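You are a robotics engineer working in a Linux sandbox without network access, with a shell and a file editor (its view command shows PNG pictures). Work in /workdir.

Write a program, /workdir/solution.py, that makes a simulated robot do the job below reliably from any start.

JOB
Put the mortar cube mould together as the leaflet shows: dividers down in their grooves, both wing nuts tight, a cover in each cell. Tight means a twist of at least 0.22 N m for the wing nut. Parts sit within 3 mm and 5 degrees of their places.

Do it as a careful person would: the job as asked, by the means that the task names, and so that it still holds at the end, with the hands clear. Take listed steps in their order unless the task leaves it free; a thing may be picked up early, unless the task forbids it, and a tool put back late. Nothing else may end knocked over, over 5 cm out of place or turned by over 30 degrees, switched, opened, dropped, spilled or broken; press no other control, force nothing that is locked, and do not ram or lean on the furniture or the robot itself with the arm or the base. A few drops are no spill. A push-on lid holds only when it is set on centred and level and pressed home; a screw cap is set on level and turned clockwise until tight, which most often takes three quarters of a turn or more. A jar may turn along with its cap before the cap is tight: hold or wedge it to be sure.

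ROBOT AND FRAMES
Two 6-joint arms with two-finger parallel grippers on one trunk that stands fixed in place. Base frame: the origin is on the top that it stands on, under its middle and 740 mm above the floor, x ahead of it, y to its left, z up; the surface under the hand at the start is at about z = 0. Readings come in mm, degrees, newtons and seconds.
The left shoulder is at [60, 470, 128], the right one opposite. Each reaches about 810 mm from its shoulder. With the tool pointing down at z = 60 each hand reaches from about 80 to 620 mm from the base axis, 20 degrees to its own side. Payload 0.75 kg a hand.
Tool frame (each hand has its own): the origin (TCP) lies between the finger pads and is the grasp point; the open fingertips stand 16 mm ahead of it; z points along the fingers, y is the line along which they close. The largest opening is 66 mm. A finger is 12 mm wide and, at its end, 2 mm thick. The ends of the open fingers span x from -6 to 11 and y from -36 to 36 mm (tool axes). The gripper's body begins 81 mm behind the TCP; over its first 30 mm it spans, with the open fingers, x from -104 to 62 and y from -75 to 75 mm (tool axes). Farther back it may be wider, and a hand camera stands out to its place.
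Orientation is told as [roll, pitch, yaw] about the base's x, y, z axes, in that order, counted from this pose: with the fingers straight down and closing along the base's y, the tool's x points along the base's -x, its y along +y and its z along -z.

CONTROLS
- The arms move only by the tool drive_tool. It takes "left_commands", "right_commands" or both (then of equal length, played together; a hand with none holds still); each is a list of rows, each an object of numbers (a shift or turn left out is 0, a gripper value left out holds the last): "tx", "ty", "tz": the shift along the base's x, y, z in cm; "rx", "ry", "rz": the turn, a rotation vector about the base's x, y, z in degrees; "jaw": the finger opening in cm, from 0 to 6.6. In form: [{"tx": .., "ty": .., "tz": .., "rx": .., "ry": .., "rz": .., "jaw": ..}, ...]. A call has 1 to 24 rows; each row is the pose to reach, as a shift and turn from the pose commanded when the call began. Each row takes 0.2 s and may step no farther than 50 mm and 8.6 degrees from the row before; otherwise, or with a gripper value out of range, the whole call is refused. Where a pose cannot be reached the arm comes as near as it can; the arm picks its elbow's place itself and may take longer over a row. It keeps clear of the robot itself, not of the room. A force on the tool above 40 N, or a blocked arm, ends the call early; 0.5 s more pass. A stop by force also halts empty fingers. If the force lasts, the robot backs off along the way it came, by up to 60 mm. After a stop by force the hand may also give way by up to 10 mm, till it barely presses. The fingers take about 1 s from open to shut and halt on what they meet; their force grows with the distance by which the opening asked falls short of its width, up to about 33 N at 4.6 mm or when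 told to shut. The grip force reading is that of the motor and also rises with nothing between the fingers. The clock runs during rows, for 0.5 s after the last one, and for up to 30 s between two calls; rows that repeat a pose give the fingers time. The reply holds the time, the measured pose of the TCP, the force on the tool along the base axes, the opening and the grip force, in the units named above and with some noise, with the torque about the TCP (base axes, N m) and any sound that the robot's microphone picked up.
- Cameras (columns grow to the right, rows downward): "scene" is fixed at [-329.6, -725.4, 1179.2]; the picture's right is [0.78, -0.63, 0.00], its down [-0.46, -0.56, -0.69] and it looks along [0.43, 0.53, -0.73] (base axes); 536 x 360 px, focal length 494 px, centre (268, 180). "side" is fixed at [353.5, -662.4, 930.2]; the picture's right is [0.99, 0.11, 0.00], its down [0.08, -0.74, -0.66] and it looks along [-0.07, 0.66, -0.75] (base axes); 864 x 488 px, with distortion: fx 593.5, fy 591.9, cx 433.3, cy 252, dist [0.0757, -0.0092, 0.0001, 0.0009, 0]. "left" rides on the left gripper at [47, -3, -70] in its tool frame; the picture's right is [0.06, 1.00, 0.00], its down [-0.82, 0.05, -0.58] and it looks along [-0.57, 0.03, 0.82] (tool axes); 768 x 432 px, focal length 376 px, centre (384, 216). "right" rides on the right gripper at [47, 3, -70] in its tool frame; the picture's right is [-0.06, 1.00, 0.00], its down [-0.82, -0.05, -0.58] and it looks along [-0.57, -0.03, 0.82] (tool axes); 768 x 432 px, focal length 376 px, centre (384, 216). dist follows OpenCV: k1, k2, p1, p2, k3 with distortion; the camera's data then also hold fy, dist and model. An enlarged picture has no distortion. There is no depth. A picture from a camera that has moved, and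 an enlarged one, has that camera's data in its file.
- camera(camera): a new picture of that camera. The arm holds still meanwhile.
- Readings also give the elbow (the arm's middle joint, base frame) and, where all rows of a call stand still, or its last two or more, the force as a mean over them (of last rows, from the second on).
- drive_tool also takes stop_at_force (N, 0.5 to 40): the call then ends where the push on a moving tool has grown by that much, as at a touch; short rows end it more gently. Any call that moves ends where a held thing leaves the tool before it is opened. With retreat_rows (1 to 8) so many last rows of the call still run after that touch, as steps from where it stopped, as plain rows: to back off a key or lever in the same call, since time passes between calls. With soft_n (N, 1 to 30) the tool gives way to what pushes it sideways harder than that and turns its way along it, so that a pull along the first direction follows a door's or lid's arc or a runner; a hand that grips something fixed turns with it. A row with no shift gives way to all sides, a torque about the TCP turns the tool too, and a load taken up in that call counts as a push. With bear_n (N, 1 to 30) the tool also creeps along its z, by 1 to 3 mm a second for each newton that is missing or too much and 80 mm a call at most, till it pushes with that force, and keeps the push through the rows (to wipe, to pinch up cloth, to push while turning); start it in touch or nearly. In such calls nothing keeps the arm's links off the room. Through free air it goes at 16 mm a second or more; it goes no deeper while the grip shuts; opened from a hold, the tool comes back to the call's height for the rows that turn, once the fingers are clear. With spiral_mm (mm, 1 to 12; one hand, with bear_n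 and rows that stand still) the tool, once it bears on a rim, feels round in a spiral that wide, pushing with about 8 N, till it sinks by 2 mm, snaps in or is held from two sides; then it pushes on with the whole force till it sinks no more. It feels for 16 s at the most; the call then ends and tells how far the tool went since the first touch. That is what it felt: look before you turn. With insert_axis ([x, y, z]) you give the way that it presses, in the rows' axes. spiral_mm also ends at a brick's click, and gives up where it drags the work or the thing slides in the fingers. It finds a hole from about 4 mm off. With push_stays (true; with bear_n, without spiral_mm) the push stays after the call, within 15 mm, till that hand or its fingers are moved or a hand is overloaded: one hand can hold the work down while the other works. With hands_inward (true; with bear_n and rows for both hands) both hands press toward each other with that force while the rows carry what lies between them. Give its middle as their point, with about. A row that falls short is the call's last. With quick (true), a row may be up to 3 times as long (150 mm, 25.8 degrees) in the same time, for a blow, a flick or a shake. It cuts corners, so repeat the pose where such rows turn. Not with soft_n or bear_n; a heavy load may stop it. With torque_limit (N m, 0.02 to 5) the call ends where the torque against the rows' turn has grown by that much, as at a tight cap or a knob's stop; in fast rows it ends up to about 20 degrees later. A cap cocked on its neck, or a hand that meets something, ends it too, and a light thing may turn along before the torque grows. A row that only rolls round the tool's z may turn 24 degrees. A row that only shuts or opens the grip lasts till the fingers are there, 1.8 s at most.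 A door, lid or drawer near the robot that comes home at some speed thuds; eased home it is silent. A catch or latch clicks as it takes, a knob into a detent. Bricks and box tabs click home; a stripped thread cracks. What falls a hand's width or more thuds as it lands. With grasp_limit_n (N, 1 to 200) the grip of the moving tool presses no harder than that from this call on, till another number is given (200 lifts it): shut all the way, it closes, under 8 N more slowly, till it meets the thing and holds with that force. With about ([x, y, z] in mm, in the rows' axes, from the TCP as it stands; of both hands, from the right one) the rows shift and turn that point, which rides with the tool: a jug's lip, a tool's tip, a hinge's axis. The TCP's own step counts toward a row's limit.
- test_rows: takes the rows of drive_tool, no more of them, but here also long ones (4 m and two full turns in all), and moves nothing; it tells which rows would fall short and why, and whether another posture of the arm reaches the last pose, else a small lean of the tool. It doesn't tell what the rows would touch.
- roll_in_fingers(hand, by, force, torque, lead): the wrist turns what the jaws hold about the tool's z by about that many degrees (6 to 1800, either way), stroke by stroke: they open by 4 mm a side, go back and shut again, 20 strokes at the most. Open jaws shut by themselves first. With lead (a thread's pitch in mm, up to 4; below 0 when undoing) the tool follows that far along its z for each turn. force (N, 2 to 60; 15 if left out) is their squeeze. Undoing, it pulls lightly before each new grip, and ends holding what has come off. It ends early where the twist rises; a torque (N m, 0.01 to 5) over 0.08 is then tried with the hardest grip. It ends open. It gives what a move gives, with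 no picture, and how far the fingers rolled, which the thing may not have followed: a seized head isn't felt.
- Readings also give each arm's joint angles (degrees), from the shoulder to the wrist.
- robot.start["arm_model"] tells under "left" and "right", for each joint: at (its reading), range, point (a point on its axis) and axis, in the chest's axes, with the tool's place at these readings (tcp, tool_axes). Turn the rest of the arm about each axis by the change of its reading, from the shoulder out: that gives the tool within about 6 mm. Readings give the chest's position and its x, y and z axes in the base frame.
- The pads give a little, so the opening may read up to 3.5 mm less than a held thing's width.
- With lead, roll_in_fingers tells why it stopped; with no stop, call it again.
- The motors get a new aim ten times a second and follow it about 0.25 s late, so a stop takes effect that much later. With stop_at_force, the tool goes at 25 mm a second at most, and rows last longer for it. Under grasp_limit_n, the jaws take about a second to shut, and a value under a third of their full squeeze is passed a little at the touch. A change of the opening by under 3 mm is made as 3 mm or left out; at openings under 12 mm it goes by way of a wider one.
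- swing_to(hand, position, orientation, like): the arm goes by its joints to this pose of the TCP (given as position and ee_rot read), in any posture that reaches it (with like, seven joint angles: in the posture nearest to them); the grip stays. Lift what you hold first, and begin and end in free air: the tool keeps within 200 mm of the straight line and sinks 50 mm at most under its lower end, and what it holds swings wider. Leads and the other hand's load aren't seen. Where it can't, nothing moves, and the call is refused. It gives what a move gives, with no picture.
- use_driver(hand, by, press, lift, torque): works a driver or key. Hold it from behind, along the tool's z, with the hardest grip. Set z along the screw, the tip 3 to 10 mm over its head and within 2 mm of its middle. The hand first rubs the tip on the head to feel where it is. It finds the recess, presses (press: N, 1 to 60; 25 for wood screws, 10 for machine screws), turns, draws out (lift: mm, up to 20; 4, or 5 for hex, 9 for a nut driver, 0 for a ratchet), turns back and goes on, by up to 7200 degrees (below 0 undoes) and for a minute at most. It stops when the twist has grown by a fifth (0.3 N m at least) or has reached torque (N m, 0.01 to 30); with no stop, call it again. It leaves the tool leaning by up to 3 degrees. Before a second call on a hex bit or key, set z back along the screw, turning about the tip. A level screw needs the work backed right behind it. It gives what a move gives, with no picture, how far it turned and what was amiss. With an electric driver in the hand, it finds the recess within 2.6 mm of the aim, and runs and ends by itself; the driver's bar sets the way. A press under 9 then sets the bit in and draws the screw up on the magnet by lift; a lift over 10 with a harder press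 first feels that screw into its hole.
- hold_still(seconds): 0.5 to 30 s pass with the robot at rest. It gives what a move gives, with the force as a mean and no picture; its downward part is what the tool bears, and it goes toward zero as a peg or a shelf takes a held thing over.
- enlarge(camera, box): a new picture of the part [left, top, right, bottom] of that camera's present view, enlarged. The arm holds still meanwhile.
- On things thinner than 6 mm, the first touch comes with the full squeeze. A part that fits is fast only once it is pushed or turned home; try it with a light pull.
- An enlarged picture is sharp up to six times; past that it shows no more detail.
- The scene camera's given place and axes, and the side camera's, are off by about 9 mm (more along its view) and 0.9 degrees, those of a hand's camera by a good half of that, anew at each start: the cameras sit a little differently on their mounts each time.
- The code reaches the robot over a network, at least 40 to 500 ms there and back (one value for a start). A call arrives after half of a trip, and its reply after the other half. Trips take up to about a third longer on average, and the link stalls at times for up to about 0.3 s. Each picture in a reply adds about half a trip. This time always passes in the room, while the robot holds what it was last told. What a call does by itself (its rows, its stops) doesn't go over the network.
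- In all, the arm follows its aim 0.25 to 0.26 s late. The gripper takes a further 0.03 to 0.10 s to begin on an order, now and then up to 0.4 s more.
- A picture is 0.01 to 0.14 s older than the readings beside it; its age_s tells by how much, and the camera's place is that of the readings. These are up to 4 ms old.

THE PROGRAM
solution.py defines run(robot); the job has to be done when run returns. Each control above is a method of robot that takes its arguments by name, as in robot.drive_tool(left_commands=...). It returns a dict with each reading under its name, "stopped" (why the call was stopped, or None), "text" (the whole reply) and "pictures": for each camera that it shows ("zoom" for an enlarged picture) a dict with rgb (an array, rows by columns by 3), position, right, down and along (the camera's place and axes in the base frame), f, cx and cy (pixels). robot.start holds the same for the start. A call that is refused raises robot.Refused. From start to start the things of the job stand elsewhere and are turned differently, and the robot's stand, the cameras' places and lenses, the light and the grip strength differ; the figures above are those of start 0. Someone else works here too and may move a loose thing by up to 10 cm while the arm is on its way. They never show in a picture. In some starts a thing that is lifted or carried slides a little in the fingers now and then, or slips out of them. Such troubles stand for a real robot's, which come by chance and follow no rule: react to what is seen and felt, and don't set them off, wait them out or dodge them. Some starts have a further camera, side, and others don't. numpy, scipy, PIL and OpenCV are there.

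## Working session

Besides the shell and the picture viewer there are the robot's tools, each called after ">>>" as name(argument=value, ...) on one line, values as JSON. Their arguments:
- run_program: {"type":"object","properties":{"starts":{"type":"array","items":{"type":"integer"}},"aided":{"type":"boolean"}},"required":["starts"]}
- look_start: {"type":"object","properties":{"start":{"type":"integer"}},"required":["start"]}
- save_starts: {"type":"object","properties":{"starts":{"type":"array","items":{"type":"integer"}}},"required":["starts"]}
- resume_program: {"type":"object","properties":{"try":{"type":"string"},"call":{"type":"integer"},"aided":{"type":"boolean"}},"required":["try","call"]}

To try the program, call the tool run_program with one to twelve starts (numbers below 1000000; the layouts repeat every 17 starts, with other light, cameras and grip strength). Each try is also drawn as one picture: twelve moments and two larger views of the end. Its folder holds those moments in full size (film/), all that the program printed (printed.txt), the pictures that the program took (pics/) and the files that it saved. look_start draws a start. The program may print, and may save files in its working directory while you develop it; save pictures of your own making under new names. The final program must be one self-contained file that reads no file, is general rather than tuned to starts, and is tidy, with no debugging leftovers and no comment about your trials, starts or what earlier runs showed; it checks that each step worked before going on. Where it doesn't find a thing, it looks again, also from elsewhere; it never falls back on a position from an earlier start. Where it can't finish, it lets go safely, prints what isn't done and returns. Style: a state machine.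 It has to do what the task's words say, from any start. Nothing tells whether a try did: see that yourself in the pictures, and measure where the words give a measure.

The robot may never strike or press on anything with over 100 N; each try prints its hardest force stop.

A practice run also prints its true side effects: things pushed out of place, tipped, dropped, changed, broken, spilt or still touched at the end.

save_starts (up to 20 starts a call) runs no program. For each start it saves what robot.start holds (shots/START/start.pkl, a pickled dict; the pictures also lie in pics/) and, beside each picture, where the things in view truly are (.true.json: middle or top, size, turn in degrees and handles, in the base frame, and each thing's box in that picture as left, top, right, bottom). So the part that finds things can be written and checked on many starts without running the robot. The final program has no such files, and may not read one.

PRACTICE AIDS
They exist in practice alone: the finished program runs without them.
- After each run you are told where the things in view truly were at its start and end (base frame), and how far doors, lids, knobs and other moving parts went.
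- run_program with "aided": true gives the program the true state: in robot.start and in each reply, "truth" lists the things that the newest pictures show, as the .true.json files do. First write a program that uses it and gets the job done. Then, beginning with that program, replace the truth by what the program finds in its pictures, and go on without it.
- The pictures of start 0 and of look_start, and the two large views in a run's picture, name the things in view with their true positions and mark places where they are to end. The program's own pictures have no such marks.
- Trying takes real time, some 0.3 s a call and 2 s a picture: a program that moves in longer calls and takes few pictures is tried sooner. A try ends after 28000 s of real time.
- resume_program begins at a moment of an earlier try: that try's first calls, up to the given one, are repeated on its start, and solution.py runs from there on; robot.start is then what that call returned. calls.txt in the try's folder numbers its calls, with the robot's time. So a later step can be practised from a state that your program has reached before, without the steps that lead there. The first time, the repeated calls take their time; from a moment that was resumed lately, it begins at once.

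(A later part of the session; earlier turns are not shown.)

```bash
cd /workdir; cat src/a_geometry.py src/b_parts.py
```

```text
import itertools
from enum import Enum, auto

import cv2
import numpy as np
from scipy import ndimage
from scipy.spatial import ConvexHull
from scipy.spatial.transform import Rotation

# ---------------------------------------------------------------- geometry

X, Y, Z = np.eye(3)
DOWN = np.diag([-1.0, 1.0, -1.0])
norm, inv = np.linalg.norm, np.linalg.inv


def unit(v):
    return v / np.maximum(norm(v, axis=-1, keepdims=True), 1e-12)


def turn(vector):
    """Rotation matrix of a rotation vector in degrees."""
    return cv2.Rodrigues(np.radians(np.asarray(vector, float)))[0]


def turn_of(R):
    """Rotation vector in degrees of a rotation matrix."""
    return Rotation.from_matrix(R[:3, :3]).as_rotvec(degrees=True)


def spin(axis, degrees):
    """Rotation matrices about a unit axis, for one angle or an array of them."""
    x, y, z = axis
    a, K = np.radians(np.asarray(degrees, float))[..., None, None], np.array([[0, -z, y], [z, 0, -x], [-y, x, 0]])
    return np.eye(3) + np.sin(a) * K + (1 - np.cos(a)) * (K @ K)


def frame(p=(0, 0, 0), R=np.eye(3)):
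    T = np.zeros(np.broadcast_shapes(np.shape(p)[:-1], R.shape[:-2]) + (4, 4))
    T[..., :3, :3], T[..., :3, 3], T[..., 3, 3] = R, p, 1
    return T


def flat(x, y, yaw, z=0.0):
    return frame((x, y, z), spin(Z, yaw))


def carry(T, points):
    return np.asarray(points, float) @ T[:3, :3].T + T[:3, 3]


def nudge(T, step):
    """T shifted and turned (mm, degrees) in its own axes."""
    return T @ frame(step[:3], turn(step[3:]))


def step_between(A, B):
    D = inv(A) @ B
    return np.r_[D[:3, 3], turn_of(D)]


def shifted(T, v):
    return frame(T[..., :3, 3] + v, T[..., :3, :3])


def yaw_of(T):
    return np.degrees(np.arctan2(T[1, 0], T[0, 0]))


def angle(a, b):
    return np.degrees(np.arccos(np.clip(unit(a) @ unit(b), -1, 1)))


def wrap(a, period=360):
    return (a + period / 2) % period - period / 2


def corners(low, high):
    return np.array(list(itertools.product(*zip(low, high))), float)


class Solid:
    """A convex body, given by points that span it."""

    def __init__(self, points):
        hull = ConvexHull(points)
        self.points = hull.points[hull.vertices]
        self.triangles = hull.points[hull.simplices]
        self.planes = np.unique(hull.equations.round(5), axis=0)
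        self.middle = (self.points.min(0) + self.points.max(0)) / 2
        self.radius = norm(self.points - self.middle, axis=1).max()

    def hides(self, points, eye):
        """Which of the points the body hides from the eye."""
        ray = points - eye
        to_middle = self.middle - eye
        t = np.clip(ray @ to_middle / np.einsum("ij,ij->i", ray, ray), 0, 1)
        near = norm(ray * t[:, None] - to_middle, axis=1) < self.radius
        if near.any():
            start = self.planes[:, :3] @ eye + self.planes[:, 3]
            slope = ray[near] @ self.planes[:, :3].T
            slope[np.abs(slope) < 1e-9] = 1e-9
            t = -start / slope
            enter = np.where(slope < 0, t, 0).max(1)
            leave = np.where(slope > 0, t, 1).min(1)
            near[near] = np.maximum(enter, 0) < np.minimum(leave, 1)
        return near

    def distance(self, points):
        return (points @ self.planes[:, :3].T + self.planes[:, 3]).max(-1)

    def skin(self, spacing):
        """Points all over its surface."""
        points = []
        for a, b, c in self.triangles:
            n = int(max(norm(b - a), norm(c - a), norm(c - b)) / spacing) + 1
            u, v = np.triu_indices(n + 1)
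            points.append(a + np.outer(u / n, b - a) + np.outer(1 - v / n, c - a))
        points = np.vstack(points)
        return np.vstack([self.points, points[np.unique(np.round(points / spacing), axis=0, return_index=True)[1]]])


class Shape:
    """A rigid part: sampled edges that a camera can see, and convex solids."""

    SPACING = 0.7

    def __init__(self, name, paint, weight=0.0, period=360):
        self.name, self.paint, self.weight, self.period = name, paint, weight, period
        self.runs, self.cones, self.solids = [], [], []

    def _add(self, *columns):
        self.runs.append(np.stack(np.broadcast_arrays(*columns), 1))

    def edge(self, a, b, n1, n2, hollow=False):
        """A straight edge between two faces with the outward normals n1 and n2."""
        a, b, n1, n2 = (np.asarray(v, float) for v in (a, b, n1, n2))
        length = norm(b - a)
        count = int(length / self.SPACING + 0.618) + 1
        t = (np.arange(count) + 0.5) / count
        for piece in np.array_split(t, int(length / 43.3) + 1):
            self._faces(a + piece[:, None] * (b - a), unit(b - a), n1, n2, hollow)

    def _faces(self, points, tangent, n1, n2, hollow):
        cos = np.sum(n1 * n2, -1, keepdims=True)
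        sign = 1 if hollow else -1
        self._add(points, tangent, n1, n2, sign * unit(n2 - cos * n1), sign * unit(n1 - cos * n2))

    def rim(self, x, y, z, r, up=1, bore=False, hollow=False):
        """The circle where a level face meets an upright cylinder or bore."""
        for quarter in np.array_split(np.linspace(0, 2 * np.pi, 64, endpoint=False), 4):
            out = np.c_[np.cos(quarter), np.sin(quarter), 0 * quarter]
            self._faces([x, y, z] + r * out, np.cross(Z, out), Z * up, -out if bore else out, hollow)

    def outline(self, points, normal, depth, skip=(), back=True):
        """Edges of a prism: points go anticlockwise round its face, and it reaches depth behind."""
        points, normal = np.asarray(points, float), np.asarray(normal, float)
        along = np.roll(points, -1, 0) - points
        out = unit(np.cross(along, normal))
        for k, p in enumerate(points):
            q = p - normal * depth
            if k not in skip:
                self.edge(p, p + along[k], normal, out[k])
                if back:
                    self.edge(q, q + along[k], -normal, out[k])
                if (k - 1) % len(points) not in skip:
                    self.edge(p, q, out[k - 1], out[k], np.cross(along[k - 1], along[k]) @ normal < 0)

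    def block(self, low, high):
        self.solids.append(Solid(corners(low, high)))

    def box(self, low, high, **how):
        (x0, y0, z0), (x1, y1, z1) = low, high
        self.outline([(x0, y0, z1), (x1, y0, z1), (x1, y1, z1), (x0, y1, z1)], Z, z1 - z0, **how)
        self.block(low, high)

    def cone(self, x, y, z0, r0, z1, r1, seen=True):
        """An upright cylinder or cone, whose outline depends on the view."""
        if seen:
            self.cones.append((x, y, z0, r0, z1, r1))
        a = np.linspace(0, 2 * np.pi, 12, endpoint=False)
        self.solids.append(Solid(np.vstack([np.c_[x + r * np.cos(a), y + r * np.sin(a), z + 0 * a]
                                            for z, r in ((z0, r0), (z1, r1))])))

    def finish(self, spacing=6.0):
        self.points = np.vstack([s.points for s in self.solids])
        self.middle = (self.points.min(0) + self.points.max(0)) / 2
        self.radius = norm(self.points - self.middle, axis=1).max()
        self.skin = np.vstack([s.skin(spacing) for s in self.solids])
        self.samples = np.concatenate(self.runs + [np.zeros((0, 6, 3))])
        self.run_of = np.repeat(np.arange(len(self.runs)), [len(r) for r in self.runs])
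        return self

    def edges_for(self, eye):
        """Samples (point, tangent, two normals, two ways into the faces) and their run numbers."""
        samples, runs, run = [self.samples], [self.run_of], len(self.runs)
        for x, y, z0, r0, z1, r1 in self.cones:
            dx, dy = eye[0] - x, eye[1] - y
            cos = (r0 + (r1 - r0) * (eye[2] - z0) / (z1 - z0)) / max(np.hypot(dx, dy), 1e-6)
            count = int((z1 - z0) / self.SPACING + 0.618) + 1
            t = ((np.arange(count) + 0.5) / count)[:, None]
            for side in (-1, 1) if abs(cos) < 0.9 else ():
                a = np.arctan2(dy, dx) + side * np.arccos(cos)
                out = np.array([np.cos(a), np.sin(a), 0])
                low, high = [x, y, z0] + r0 * out, [x, y, z1] + r1 * out
                facing = unit(eye - low) * 0.3
                samples.append(np.stack(np.broadcast_arrays(
                    low + t * (high - low), unit(high - low), out + facing, out - facing, -out, -out), 1))
                runs.append(np.full(count, run))
                run += 1
        return np.concatenate(samples), np.concatenate(runs).astype(int)

    def hides(self, points, eye):
        hidden = np.zeros(len(points), bool)
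        ray = points - eye
        t = np.clip(ray @ (self.middle - eye) / np.einsum("ij,ij->i", ray, ray), 0, 1)
        near = np.flatnonzero(norm(eye + ray * t[:, None] - self.middle, axis=1) < self.radius)
        for solid in self.solids:
            if len(near):
                behind = solid.hides(points[near], eye)
                hidden[near[behind]] = True
                near = near[~behind]
        return hidden

    def distance(self, points):
        return min(s.distance(points).min() for s in self.solids)


# ---------------------------------------------------------------- the kit and the gripper (mm, N)

PLATE_TOP, PIN_TOP, STUD_TOP = 14.0, 27.5, 97.0
STUD_X, PIN_X, PIN_Y = 126.0, 99.0, 32.0
GROOVES, CELLS = (-84.0, -28.0, 28.0, 84.0), (-56.0, 0.0, 56.0)
WALL_TOP = PLATE_TOP + 50
LUG_TOP = WALL_TOP + 6
SPACER_TOP = LUG_TOP + 20
RACK_FLOOR, RACK_SLOTS = 6.0, (-54.0, -18.0, 18.0, 54.0)
PLUG = 6.0
PITCH = 1.25


def plate_shape():
    s = Shape("plate", "grey", period=180)
    s.box((-144.6, -54.6, 0), (144.6, 54.6, PLATE_TOP))
    for a in (-1, 1):
        s.cone(a * STUD_X, 0, PLATE_TOP, 3.95, STUD_TOP - 2, 3.95)
        s.cone(a * STUD_X, 0, STUD_TOP - 2, 3.95, STUD_TOP, 3.1, seen=False)
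        s.rim(a * STUD_X, 0, STUD_TOP, 3.1)
        for y in (-PIN_Y, PIN_Y):
            s.cone(a * PIN_X, y, PLATE_TOP, 2.85, PIN_TOP - 3.5, 2.85)
            s.cone(a * PIN_X, y, PIN_TOP - 3.5, 2.85, PIN_TOP, 1.2)
            s.rim(a * PIN_X, y, PIN_TOP, 1.2)
            s.rim(a * PIN_X, y, PLATE_TOP, 2.85, hollow=True)
    return s.finish()


def wall_shape():
    """Its grooves are on its -y side."""
    s = Shape("wall", "grey", 3.8)
    half, thick, groove, floor = 108, 6.95, 3.6, -3.05
    face = [(-half, -thick)]
    for x in GROOVES:
        face += [(x - groove, -thick), (x - groove, floor), (x + groove, floor), (x + groove, -thick)]
    face += [(half, -thick)]
    s.outline([(x, y, 50) for x, y in face + [(half, thick), (-half, thick)]], Z, 50)
    s.block((-half, floor, 0), (half, thick, 50))
    for (x0, _), (x1, _) in zip(face[::4], face[1::4]):
        s.block((x0, -thick, 0), (x1, 0, 50))
    for x in (-PIN_X, PIN_X):
        s.rim(x, 0, 50, 3.5, bore=True)
    return s.finish()


def divider_shape():
    s = Shape("divider", "brass", 1.0, 180)
    s.box((-2.85, -28.35, 0), (2.85, 28.35, 50))
    return s.finish()


def collar_shape():
    s = Shape("collar", "blue", 1.5, 180)
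    (x0, y0), (x1, y1), top, lug = (85.6, 29.5), (89.45, 33.4), 19.8, 5.8
    s.outline([(-x1, -y1, top), (x1, -y1, top), (x1, y1, top), (-x1, y1, top)], Z, top)
    s.outline([(-x0, -y0, top), (-x0, y0, top), (x0, y0, top), (x0, -y0, top)], Z, top)
    for a in (-1, 1):
        s.block((-x1, a * y0, 0), (x1, a * y1, top))
        s.block((a * x0, -y1, 0), (a * x1, y1, top))
        s.box((a * x1, -a * 18, 0), (a * 141, a * 18, lug), skip=(3,))
        s.rim(a * STUD_X, 0, lug, 4.8, bore=True)
        s.edge((a * x1, -18, lug), (a * x1, 18, lug), Z, a * X, hollow=True)
    return s.finish()


def spacer_shape():
    s = Shape("spacer", "dark", 0.2, 0)
    s.cone(0, 0, 0, 11, 20, 11)
    for z, up in ((0, -1), (20, 1)):
        s.rim(0, 0, z, 11, up)
        s.rim(0, 0, z, 4.4, up, bore=True)
    return s.finish()


def nut_shape():
    """Its wings stand out along x."""
    s = Shape("wing nut", "grey", 0.3, 180)
    s.cone(0, 0, 0, 9, 13, 8.3)
    for z, r, up in ((0, 9, -1), (13, 8.3, 1)):
        s.rim(0, 0, z, r, up)
        s.rim(0, 0, z, 4, up, bore=True)
    for a in (-1, 1):
        wing = np.array([(a * x, -a * 1.6, z) for x, z in
                         ((8.8, 3), (15.5, 6), (22, 14.5), (22, 24), (14.3, 24), (8.4, 13))])
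        s.outline(wing, -a * Y, 3.2, skip=(5,))
        s.solids.append(Solid(np.vstack([wing, wing * [1, -1, 1]])))
    return s.finish()


def cover_shape():
    s = Shape("cover", "orange", 0.4, 90)
    s.box((-23.3, -23.3, 0), (23.3, 23.3, PLUG))
    s.box((-26.7, -26.7, PLUG), (26.7, 26.7, 9.7))
    s.cone(0, 0, 9.7, 8.5, 21, 8.5)
    s.cone(0, 0, 24, 10.2, 38, 10.2)
    s.cone(0, 0, 21, 8.5, 40, 9.5, seen=False)
    s.rim(0, 0, 9.7, 8.5, hollow=True)
    s.rim(0, 0, 39.3, 9.5)
    return s.finish()


def rack_shape():
    s = Shape("rack", "wood", period=180)
    s.box((-70, -34.9, 0), (70, 34.9, 5.5))
    ends = [-70] + [x + a * 4 for x in RACK_SLOTS for a in (-1, 1)] + [70]
    for x0, x1 in zip(ends[::2], ends[1::2]):
        s.box((x0, -34.9, 5.5), (x1, 34.9, 15.5), back=False)
    return s.finish()


def finger_shape(side):
    """In the tool's axes, with its pad at y = 0."""
    s = Shape("finger", "dark")
    front, back, heel, tip, knuckle = np.array(
        [(9, 0, 16), (-0.7, 0, 16), (-23.2, 6.1, -45), (9.1, 1.9, 16), (18.4, 21.5, -30)]) * [1, side, 1]
    s.edge(front, back, -side * Y, Z)
    s.edge(back, heel, -side * Y, -X)
    s.edge(tip, tip + 0.8 * (knuckle - tip), X, side * Y + 0.3 * Z)
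    rest = np.array([(-0.7, 1.9, 16), (-23.2, 28, -45), (18, 2, -45), (18, 28, -45)]) * [1, side, 1]
    s.solids.append(Solid(np.vstack([front, back, heel, tip, knuckle, rest])))
    s.block((-23, side * 2, -78), (21, side * 30, -42))
    return s.finish()


def palm_shape():
    s = Shape("palm", "dark")
    s.block((-26, -76, -115), (31, 76, -74))
    s.block((-106, -24, -150), (-26, 24, -82))
    s.block((31, -16, -92), (63, 16, -58))
    s.block((-36, -40, -235), (36, 40, -115))
    return s.finish(13)


def leaflet_shape():
    """Its foot runs along y, and it leans back along x."""
    s = Shape("leaflet", "white")
    up, half = np.array([135.0, 0, 265]), 210 * Y
    s.outline([half, -half, up - half, up + half], unit(np.cross(up, Y)), 2, back=False)
    for share in np.arange(0, 1, 0.05):
        low, high = share * up, (share + 0.05) * up
        s.solids.append(Solid([p + side * half for p in (low, high, low + 4 * X, high + 4 * X) for side in (-1, 1)]))
    s.solids.append(Solid([p + side * half for p in (4 * X, 190 * X, 40 * Z + 190 * X, 40 * Z + 25 * X) for side in (-1, 1)]))
    return s.finish(40)


def stand_shape():
    """The robot's post and the feet of its arms, with the room that the arms keep from them."""
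    s = Shape("stand", "dark")
    s.cone(0, 0, 0, 60, 90, 60, seen=False)
    s.cone(0, 0, 90, 40, 800, 40, seen=False)
    for y in (-470, 470):
        s.cone(60, y, 0, 115, 150, 115, seen=False)
    return s.finish(200)


def limb_shape(length):
    s = Shape("limb", "dark")
    s.block((-45, -45, -40), (45, 45, length + 45))
    return s.finish(200)


def block_shape(low, high):
    s = Shape("block", "dark")
    s.block(low, high)
    return s.finish(500)


PLATE, WALL, DIVIDER, COLLAR = plate_shape(), wall_shape(), divider_shape(), collar_shape()
SPACER, NUT, COVER, RACK = spacer_shape(), nut_shape(), cover_shape(), rack_shape()
FINGERS, PALM, LIMB = {side: finger_shape(side) for side in (-1, 1)}, palm_shape(), limb_shape(303)
LEAFLET, STAND = leaflet_shape(), stand_shape()
UPRIGHT, LYING = np.eye(4), frame((0, 12, 9), spin(X, 90))
```

```bash
cd /workdir; cat src/c_vision.py
```

```text
# ---------------------------------------------------------------- fitting shapes to pictures


class Pose:
    """A rigid transform that a fit may change; sigma is its doubt in its own axes (mm, degrees)."""

    def __init__(self, T, sigma):
        self.expect(T, sigma)

    def expect(self, T, sigma):
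        self.T, self.prior = T.copy(), T.copy()
        sigma = np.asarray(sigma, float)
        self.sigma = np.repeat(sigma, 3) if len(sigma) == 2 else sigma
        self.spread = np.diag(self.sigma ** 2)

    @property
    def doubt(self):
        return np.sqrt(np.diag(self.spread))


def chained(chain):
    T = np.eye(4)
    for link in chain:
        T = T @ (link.T if isinstance(link, Pose) else link)
    return T


class Body:
    """A shape at the end of a chain of transforms."""

    def __init__(self, shape, *chain):
        self.shape, self.chain = shape, chain

    @property
    def T(self):
        return chained(self.chain)


def paints(rgb):
    """How much each colour looks like each kind of surface, from 0 to 1."""
    r, g, b = np.moveaxis(np.asarray(rgb, np.float32) + 3, -1, 0)
    warm, yellow, blue = np.log(r / g), np.log(g / b), np.log(b / r)

    def above(value, limit, width):
        return np.clip((value - limit) / width + 0.5, 0, 1)

    return {
        "orange": above(warm, 0.52, 0.2) * above(yellow, 0.25, 0.2),
        "brass": above(yellow, 0.55, 0.3) * above(-warm, -0.52, 0.2),
        "wood": above(-blue, 0.3, 0.2) * above(-warm, -0.55, 0.2),
        "blue": above(blue, 0.3, 0.2),
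        "grey": above(-np.abs(blue), -0.45, 0.2),
        "dark": above(-np.abs(blue), -0.3, 0.2) * above(-g, -130, 60),
    }


class View:
    """One picture, the chain that leads to its camera, and what stands in it."""

    def __init__(self, picture, *chain):
        rgb = picture["rgb"]
        self.f, self.centre = picture["f"], np.array([picture["cx"], picture["cy"]]) - 0.5
        if np.any(picture.get("dist", 0)):
            lens = np.array([[self.f, 0, self.centre[0]], [0, picture.get("fy", self.f), self.centre[1]], [0, 0, 1]])
            plain = lens.copy()
            plain[1, 1] = self.f
            rgb = cv2.undistort(rgb, lens, np.asarray(picture["dist"], float), None, plain)
        self.rgb, self.chain = rgb, chain
        self.size = np.array(rgb.shape[1::-1])
        self.bodies, self.screens = [], []
        self._levels = {}

    @property
    def T(self):
        return chained(self.chain)

    def level(self, step):
        """The picture, smoothed for reading it at steps of so many pixels."""
        if step not in self._levels:
            self._levels[step] = cv2.GaussianBlur(self.rgb.astype(np.float32), (0, 0), 0.6 * step)
        return self._levels[step]

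    def project(self, points):
        local = carry(inv(self.T), points)
        depth = np.maximum(local[..., 2], 1e-3)
        return self.centre + self.f * local[..., :2] / depth[..., None], depth

    def inside(self, pixels, margin=2):
        return np.all((pixels > margin) & (pixels < self.size - 1 - margin), -1)

    def hidden(self, points, but=()):
        eye, hidden = self.T[:3, 3], np.zeros(len(points), bool)
        for body in self.bodies + self.screens:
            if body not in but:
                back = inv(body.T)
                hidden |= body.shape.hides(carry(back, points), carry(back, eye))
        return hidden

    def read(self, pixels, step=1):
        pixels = pixels.astype(np.float32)
        return cv2.remap(self.level(step), pixels[..., 0], pixels[..., 1], cv2.INTER_LINEAR,
                         borderMode=cv2.BORDER_REPLICATE)


def camera_frame(picture):
    R = np.array([picture["right"], picture["down"], picture["along"]], float).T
    u, _, v = np.linalg.svd(R)
    return frame(picture["position"], u @ v)


class Edges:
    """The edge samples of one body that one view should show, and what it shows near them."""

    PEAKS = 4

    def __init__(self, view, body, spacing=5.0):
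        self.view, self.body = view, body
        T, camera = body.T, view.T
        eye = carry(inv(T), camera[:3, 3])
        s, run = body.shape.edges_for(eye)
        ray = unit(eye - s[:, 0])
        front = np.einsum("nkj,nj->nk", s[:, 2:4], ray) > 0.03
        pixels, depth = view.project(carry(T, s[:, 0]))
        tangent = view.project(carry(T, s[:, 0] + 0.1 * s[:, 1]))[0] - pixels
        keep = front.any(1) & (depth > 15) & view.inside(pixels) & (norm(np.cross(s[:, 1], ray), axis=1) > 0.2)
        stride = norm(np.diff(pixels, axis=0, prepend=pixels[:1]), axis=1).clip(0, spacing)
        keep &= np.diff(np.floor(np.cumsum(stride) / spacing + 1e-6), prepend=-1) > 0
        index = np.flatnonzero(keep)
        if len(index):
            lifted = s[index, 0] + 0.15 * unit(s[index, 2] + s[index, 3]) + 0.6 * ray[index]
            index = index[~view.hidden(carry(T, lifted))]
        self.index, self.local, self.run = index, s[index, 0], run[index]
        self.pixels, self.scale = pixels[index], view.f / depth[index]
        self.tangent = unit(tangent[index])
        self.normal = self.tangent[:, ::-1] * [-1, 1]
        reach = [np.sum((view.project(carry(T, self.local + 0.1 * s[index, k]))[0] - self.pixels) * self.normal, 1)
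                 for k in (4, 5)]
        self.painted = [np.any([front[index, k] & (side * reach[k] > 0) for k in (0, 1)], 0) for side in (-1, 1)]

    def __len__(self):
        return len(self.index)

    def offsets(self):
        """How far each sample has moved across its edge since it was laid out, in pixels."""
        return np.sum((self.view.project(carry(self.body.T, self.local))[0] - self.pixels) * self.normal, 1)

    def slopes(self, columns, count):
        """Change of those offsets with each free number of the poses."""
        points, camera = carry(self.body.T, self.local), self.view.T
        local = carry(inv(camera), points)
        g = np.c_[self.normal, -np.sum(self.normal * local[:, :2], 1) / local[:, 2]]
        g = (g * (self.view.f / local[:, 2:])) @ camera[:3, :3].T
        J = np.zeros((len(self), count))
        for chain, sign in ((self.body.chain, 1), (self.view.chain, -1)):
            for k, link in enumerate(chain):
                if isinstance(link, Pose) and link in columns:
                    W = chained(chain[:k + 1])
                    block = np.c_[g @ W[:3, :3], np.radians(np.cross(points - W[:3, 3], g) @ W[:3, :3])]
                    J[:, columns[link]] += sign * block[:, link.sigma > 0]
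        return J

    def search(self, reach):
        """Find the colour steps within reach pixels across each sample."""
        self.step = step = int(np.clip(2 ** np.ceil(np.log2(max(reach / 24, 1))), 1, 8))
        half = int(reach / step) + 4
        across = np.arange(-half, half + 1) * step
        line = self.pixels[:, None] + across[:, None] * self.normal[:, None]
        colour = np.mean([self.view.read(line + t * step * self.tangent[:, None], step) for t in (-1.6, 0, 1.6)], 0)
        level = np.sqrt(colour + 10)
        change = np.zeros(colour.shape[:2])
        change[:, 1:-1] = norm(level[:, 2:] - level[:, :-2], axis=2)
        change[~self.view.inside(line, 0)] = 0
        strength = change ** 2 / (change ** 2 + 0.6 ** 2)
        paint = paints(colour)[self.body.shape.paint]
        for side, painted in zip((2, -2), self.painted):
            strength[painted] *= 0.15 + 0.85 * np.roll(paint[painted], side, 1)
        left, right = np.roll(change, 1, 1), np.roll(change, -1, 1)
        strength[(change <= left) | (change < right) | (change < 0.15)] = 0
        strength[:, :2] = strength[:, -2:] = 0
        place = across + step * 0.5 * (right - left) / np.maximum(2 * change - left - right, 1e-6)
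        best = np.argsort(-strength * (1 - 0.3 * np.abs(across) / across[-1]), 1)[:, :self.PEAKS]
        self.strength = np.take_along_axis(strength, best, 1)
        self.found = np.where(self.strength > 0, np.take_along_axis(place, best, 1), 1e3)
        self.tolerance = np.hypot(0.7 * step, 0.2 * self.scale)
        shared = np.bincount(self.run)[self.run]
        self.weight = 1 / ((0.4 * step) ** 2 + shared * ((0.2 * step) ** 2 + (0.08 * self.scale) ** 2))

    def matches(self):
        """For each sample, from 0 to 1, how well the picture shows an edge where it now lies."""
        miss = (self.found - self.offsets()[:, None]) / (1.5 * self.tolerance[:, None])
        return (np.minimum(self.strength * 1.6, 1) * np.exp(-0.5 * miss ** 2)).max(1)


class Fit:
    """Moves the given poses till the edges of the views' bodies lie on the pictures' edges."""

    def __init__(self, views, poses, rounds=3, spacing=5.0, reach=90):
        self.columns, self.count = {}, 0
        for pose in poses:
            free = int(np.sum(pose.sigma > 0))
            self.columns[pose] = slice(self.count, self.count + free)
            self.count += free
        self.sigma = np.concatenate([p.sigma[p.sigma > 0] for p in poses] + [[]])
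        self.random = np.random.default_rng(0)
        spread = np.diag(self.sigma ** 2)
        for k in range(rounds):
            self.edges = [e for v in views for b in v.bodies if len(e := Edges(v, b, spacing))]
            if not self.edges:
                return
            J = [e.slopes(self.columns, self.count) for e in self.edges]
            doubts = [np.sqrt(np.einsum("ij,ij->i", j @ spread, j)) for j in J]
            for e, doubt in zip(self.edges, doubts):
                e.search(np.clip(2.5 * np.percentile(doubt, 80) + 0.6 * e.scale.mean(), 5, reach))
            if self.count:
                covariance = self._solve(np.vstack(J), np.concatenate(doubts), spread, 24 if k == 0 else 6)
                spread = 0.02 * spread + 9 * covariance
        for pose, columns in self.columns.items():
            pose.spread = np.zeros((6, 6))
            pose.spread[np.ix_(pose.sigma > 0, pose.sigma > 0)] = covariance[columns, columns]

    def _solve(self, J, doubt, spread, tries):
        found, strength, tolerance, weight = (
            np.concatenate([getattr(e, name) for e in self.edges])
            for name in ("found", "strength", "tolerance", "weight"))
        away = np.concatenate([step_between(p.prior, p.T)[p.sigma > 0] for p in self.columns])
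        prior = self.sigma ** -2
        worth = 0.25 * np.sqrt(np.minimum(weight * tolerance ** 2, 1))

        def likeness(steps, width):
            miss = (found - (steps @ J.T)[..., None]) / width[:, None]
            return strength * np.exp(-0.5 * np.minimum(miss * miss, 60))

        def score(steps, width):
            return 4 * likeness(steps, width).max(-1) @ worth - 0.5 * (away + steps) ** 2 @ prior

        def improve(steps, width):
            like = likeness(steps, width)
            total = like.sum(-1)
            aim = (like * found).sum(-1) / np.maximum(total, 1e-12)
            w = weight * (tolerance / width) ** 2 * total / (total + 0.25)
            H = np.array([(J.T * row) @ J for row in w]) + np.diag(prior)
            return np.linalg.solve(H, ((w * aim) @ J - prior * away)[..., None])[..., 0], H

        root = np.linalg.cholesky(spread + 1e-12 * np.eye(self.count))
        draws = self.random.standard_normal((12 * tries, self.count)) @ root.T
        draws = draws[np.argsort(-score(draws, np.hypot(tolerance, 0.3 * doubt)))[:tries]]
        steps = np.vstack([np.zeros(self.count), draws])
        for part in (0.5, 0.35, 0.25, 0.17, 0.11, 0.07, 0.04, 0.02):
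            steps = improve(steps, np.hypot(tolerance, part * doubt))[0]
        steps = np.vstack([np.zeros(self.count), steps])
        steps = steps[np.argsort(-score(steps, 1.5 * tolerance))[:3]]
        for part in (1.5, 1.2, 1, 1, 1):
            steps, H = improve(steps, part * tolerance)
        best = np.argmax(score(steps, tolerance))
        for pose, columns in self.columns.items():
            step = np.zeros(6)
            step[pose.sigma > 0] = steps[best, columns]
            pose.T = nudge(pose.T, step)
        return np.linalg.inv(H[best])

    def support(self, shape=None, link=None, view=None):
        """The share of the chosen edges that the pictures confirm, and their length in mm."""
        chosen = [e for e in self.edges if shape in (None, e.body.shape) and view in (None, e.view)
                  and (link is None or any(link is other for other in e.body.chain))]
        if not chosen:
            return 0.0, 0.0
        length = np.concatenate([5 / e.scale for e in chosen])
        return float(np.concatenate([e.matches() for e in chosen]).mean()), float(length.sum())
```

```bash
cd /workdir; cat src/d_arm.py
```

```text
# ---------------------------------------------------------------- the arms

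UPPER_ARM, FOREARM, HAND = np.array([59.57, 0, 300.04]), 300.0, 199.75
FULL_OPENING = 66.0


def links(q):
    """From the shoulder: the tool's frame, and a point on each joint's axis with that axis."""
    q = np.moveaxis(q, -1, 0)
    upper = spin(Z, q[0]) @ spin(Y, q[1])
    lower = upper @ spin(Y, q[2])
    rolled = lower @ spin(Z, q[3])
    R = rolled @ spin(Y, q[4]) @ spin(Z, q[5])
    elbow = upper @ UPPER_ARM
    wrist = elbow + FOREARM * lower[..., 2]
    axes = [Z + 0 * elbow, upper[..., 1], upper[..., 1], lower[..., 2], rolled[..., 1], R[..., 2]]
    return (frame(wrist + HAND * R[..., 2], R),
            np.stack([0 * elbow, 0 * elbow, elbow, wrist, wrist, wrist], -2), np.stack(axes, -2))


def joints_of(T):
    """The joint angles, elbow up, that bring the tool nearest to T, from the shoulder."""
    x, y, z = np.moveaxis(T[..., :3, 3] - HAND * T[..., :3, 2], -1, 0)
    upper = norm(UPPER_ARM)
    cos = np.clip((x * x + y * y + z * z - upper ** 2 - FOREARM ** 2) / (2 * upper * FOREARM), -1, 1)
    bend, crank = np.arccos(cos), np.arctan2(UPPER_ARM[0], UPPER_ARM[2])
    lean = np.arctan2(np.hypot(x, y), z) - np.arctan2(FOREARM * np.sin(bend), upper + FOREARM * cos)
    waist, shoulder, elbow = np.degrees([np.arctan2(y, x), lean - crank, bend + crank])
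    M = spin(Y, -shoulder - elbow) @ spin(Z, -waist) @ T[..., :3, :3]
    wrist = np.degrees([np.arctan2(M[..., 1, 2], M[..., 0, 2]), np.arccos(np.clip(M[..., 2, 2], -1, 1)),
                        np.arctan2(M[..., 2, 1], -M[..., 2, 0])])
    return np.stack([waist, shoulder, elbow, *wrist], -1)


def torques(q, load=0.0):
    """What the arm's weight and a load at the tool put on each joint, in N m."""
    T, points, axes = links(q)
    elbow, wrist = points[..., 2, :], points[..., 3, :]
    total = np.zeros(np.shape(q))
    for weight, middle, count in ((7.8, 0.65 * elbow, 2), (7.4, 0.45 * elbow + 0.55 * wrist, 3),
                                  (7.8, T[..., :3, :] @ [-12, 0, -115, 1], 6), (load, T[..., :3, 3], 6)):
        lever = middle[..., None, :] - points
        total[..., :count] += weight * (lever[..., 0] * axes[..., 1] - lever[..., 1] * axes[..., 0])[..., :count] / 1000
    return total


class Calibration:
    """Where a hand truly is for given joint readings, learnt from its camera's pictures.

    Its numbers: the joints' offsets, their give under weight, the shoulder's pose, the tool's pose.
    """

    SIGMA = np.r_[[3] * 6, 0, [0.2] * 5, [7] * 3, [0.4] * 3, [1.5] * 3, [0.4] * 3]
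    FLOOR = np.diag(np.repeat([0.4, 0.1], 3) ** 2)

    def __init__(self, shoulder):
        self.shoulder, self.sightings = shoulder, []
        self.errors, self.spread = np.zeros(24), np.eye(24)

    def _parts(self, q, load):
        offsets, give, base, tool = np.split(self.errors * self.SIGMA, 4)
        return offsets + give * torques(q, load), nudge(frame(self.shoulder), base), nudge(np.eye(4), tool)

    def pose(self, q, load=0.0):
        bend, base, tool = self._parts(q, load)
        return base @ links(q + bend)[0] @ tool

    def joints(self, T, load=0.0):
        _, base, tool = self._parts(np.zeros(6), 0)
        q = joints_of(inv(base) @ T @ inv(tool))
        return q - self._parts(q - self.errors[:6] * self.SIGMA[:6], load)[0]

    def slopes(self, q):
        T, points, axes = links(q + self._parts(q, 0)[0])
        p, R = T[:3, 3], T[:3, :3]

        def turning(points, axes):
            return np.c_[np.radians(np.cross(axes, p - points)) @ R, axes @ R].T

        joints = turning(points, axes)
        shifts = np.r_[R.T, np.zeros((3, 3))]
        return np.c_[joints, joints * torques(q), shifts, turning(0, np.eye(3)), np.eye(6)] * self.SIGMA

    def doubt(self, q):
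        J = self.slopes(q)
        return np.sqrt(np.diag(J @ self.spread @ J.T + self.FLOOR))

    def learn(self, q, hand):
        self.sightings.append((q, hand.T, np.linalg.inv(hand.spread + self.FLOOR)))
        for _ in range(3 if len(self.sightings) < 8 else 1):
            H, pull = np.eye(24), -self.errors
            for q, T, weight in self.sightings:
                J, miss = self.slopes(q), step_between(self.pose(q), T)
                if len(self.sightings) > 5:
                    weight = weight / (1 + miss @ weight @ miss / 30)
                H, pull = H + J.T @ weight @ J, pull + J.T @ weight @ miss
            self.spread = np.linalg.inv(H)
            self.errors = self.errors + self.spread @ pull


class Arm:
    """One arm. Its joints stick till their aim is a band ahead, so every move aims that much beyond."""

    LOW, HIGH = np.array([-75, -30, 26, -160, 15, -168]), np.array([63, 67, 160, 160, 122, 168])
    STIFFNESS = np.array([4.0, 2.1, 3.0, 0.7, 1.4, 0.4])
    JOINT_STEP = np.array([4.0, 4.0, 4.5, 7.0, 6.0, 7.5])

    def __init__(self, robot, name):
        self.robot, self.name, self.side = robot, name, 1 if name == "left" else -1
        self.shoulder = np.array([60.0, 470.0 * self.side, 128.0])
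        self.calibration = Calibration(self.shoulder)
        self.low, self.high = self.LOW.copy(), self.HIGH.copy()
        self.low[0], self.high[0] = sorted([self.side * self.LOW[0], self.side * self.HIGH[0]])
        self.offset, self.hand = np.eye(4), Pose(np.eye(4), (1, 1))
        self.held, self.jaw = None, FULL_OPENING
        self.wait()
        self.aim = self.q - self.sag(self.q)
        camera = camera_frame(robot.camera(camera=name)["pictures"][name])
        self.mount = Pose(inv(shifted(links(self.q)[0], self.shoulder)) @ camera, (3.5, 3.5, 5, 0.35, 0.35, 0.35))

    def read(self, reply):
        R = Rotation.from_euler("xyz", reply[self.name + "_ee_rot"], degrees=True).as_matrix() @ DOWN
        self.q = joints_of(frame(reply[self.name + "_position"] - self.shoulder, R))
        self.gap, self.stopped = reply[self.name + "_finger_gap"], reply["stopped"]
        self.force, self.torque = np.array(reply[self.name + "_force"]), np.array(reply[self.name + "_torque"])
        self.hand.T = self.T

    @property
    def load(self):
        return self.held.shape.weight if self.held else 0.0

    def pose_at(self, q):
        T = self.calibration.pose(q, self.load)
        return frame(T[..., :3, 3] + self.offset[:3, 3], self.offset[:3, :3] @ T[..., :3, :3])

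    @property
    def T(self):
        return self.pose_at(self.q)

    def limbs(self):
        ends = links(self.q)[1][1:4] + self.shoulder
        across = spin(Z, self.q[0]) @ Y
        return [Body(LIMB, frame(a, np.c_[np.cross(across, unit(b - a)), across, unit(b - a)]))
                for a, b in zip(ends, ends[1:])]

    def seen_at(self, T):
        """Take T as the hand's true pose, here and nearby."""
        model = self.calibration.pose(self.q, self.load)
        self.offset, self.hand.T = frame(T[:3, 3] - model[:3, 3], T[:3, :3] @ model[:3, :3].T), T

    def joints(self, T):
        plain = frame(T[..., :3, 3] - self.offset[:3, 3], self.offset[:3, :3].T @ T[..., :3, :3])
        return self.calibration.joints(plain, self.load)

    def room(self, q):
        """How many degrees the joint nearest to its limit has left."""
        return np.minimum(q - self.low, self.high - q).min(-1)

    def band(self, q):
        return np.array([0.12, 0.35 + 0.1 * abs(torques(q, self.load)[1]), 0.42, 0.18, 0.23, 0.17])

    def sag(self, q):
        weight = torques(q)
        return (torques(q, self.load) - weight) / self.STIFFNESS + weight * [0, 0.2, 0.1, 0, 0, 0]

    def rows(self, aims, **more):
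        """The rows of one call that lead through these joint aims."""
        start, rows = links(self.aim)[0], []
        for T in links(np.array(aims))[0]:
            values = np.r_[(T[:3, 3] - start[:3, 3]) / 10, turn_of(T[:3, :3] @ start[:3, :3].T)]
            rows.append(dict(zip(("tx", "ty", "tz", "rx", "ry", "rz"), map(float, values)), **more))
        return {self.name + "_commands": rows}

    def send(self, aims, jaw=None, **options):
        """Play joint aims, one for each row or more where a step is too long. False if stopped."""
        steps, last = [], self.aim
        for aim in aims:
            step = step_between(links(last)[0], links(aim)[0])
            rolls = norm(step[:5]) < 1e-3
            count = int(abs(step[5]) / 23 if rolls else max(norm(step[:3]) / 47, norm(step[3:]) / 8.2)) + 1
            steps += list(np.linspace(last, aim, count + 1)[1:])
            last = aim
        self.jaw = self.jaw if jaw is None else jaw
        for first in range(0, len(steps), 24):
            call = steps[first:first + 24]
            self.read(self.robot.drive_tool(**self.rows(call, jaw=self.jaw / 10), **options))
            self.aim = self.q - self.sag(self.q) if self.stopped else call[-1]
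            if self.stopped:
                return False
        return True

    def reaches(self, hands):
        """Whether the robot itself finds these poses, in turn, in reach and clear of its body."""
        goals = self.joints(np.array(hands))
        above = goals[0] + [0, -15, 0, 0, 15, 0]
        lead = np.linspace(self.aim, above.clip(self.low, self.high), 9)[1:]
        return "fall short" not in self.robot.test_rows(**self.rows([*lead, *goals]))["text"]

    def follow(self, path, jaw=None, relax=True, free=True, **options):
        """Move through joint angles, one set for each row.

        With relax the joints end unstrained. A free move is one that touches nothing:
        what it falls short by is then put down to the model and not to a push.
        """
        path = np.array([self.q, *path])
        moving = np.ptp(path, axis=0) > 0.04
        ways = np.sign(np.diff(path, axis=0)) * moving
        ways = np.vstack([ways[:1], ways])
        aims = [q - self.sag(q) + way * self.band(q) for q, way in zip(path, ways)]
        aims += [aims[-1], path[-1] - self.sag(path[-1])] if relax else []
        before = self.q
        if not self.send(aims, jaw, **options):
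            return False
        if free:
            band, neutral = self.band(self.q), self.q - self.sag(self.q)
            slid = (ways[-1] * (self.q - before) > 0.3) | (np.ptp(path, axis=0) > 3)
            self.aim = neutral + np.where(slid, 0 if relax else ways[-1] * band,
                                          np.clip(self.aim - neutral, -band, band))
        return True

    @staticmethod
    def eased(count):
        """Shares of a way for about so many rows at full speed, with a gentle start and end."""
        steps = np.ones(int(np.ceil(count)))
        steps = np.r_[0.5, steps, 0.55, 0.2] if count > 1.5 else steps if count > 0 else np.ones(1)
        return np.cumsum(steps) / steps.sum()

    def line(self, T, speed=100.0):
        """Joint angles along the straight way to T, at a speed in mm a second."""
        start = self.T
        step = step_between(start, T)
        count = max(norm(step[:3]) / (0.2 * speed), np.max(np.abs(self.joints(T) - self.q) / self.JOINT_STEP))
        return [self.joints(nudge(start, share * step)) for share in self.eased(count)]

    def slide(self, T, speed=100.0, **how):
        return self.follow(self.line(T, speed), **how)

    def miss(self, T):
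        """How far the hand is from T: the shift along the base's axes and the turn in degrees."""
        now = self.T
        return T[:3, 3] - now[:3, 3], norm(turn_of(T[:3, :3] @ now[:3, :3].T))

    def settle(self, T, within=1.0, tries=4):
        for _ in range(tries):
            shift, twist = self.miss(T)
            if norm(shift) < within and twist < 0.4 + 0.3 * within:
                break
            self.slide(T, 40)

    def grip(self, jaw, **options):
        """Open or shut the fingers where the hand is."""
        self.send([self.aim], jaw, **options)

    def wait(self, seconds=0.5):
        self.read(self.robot.hold_still(seconds=seconds))


def gripper(hand, gap):
    return [Body(shape, hand, frame(Y * side * gap / 2)) for side, shape in FINGERS.items()] + [Body(PALM, hand)]
```

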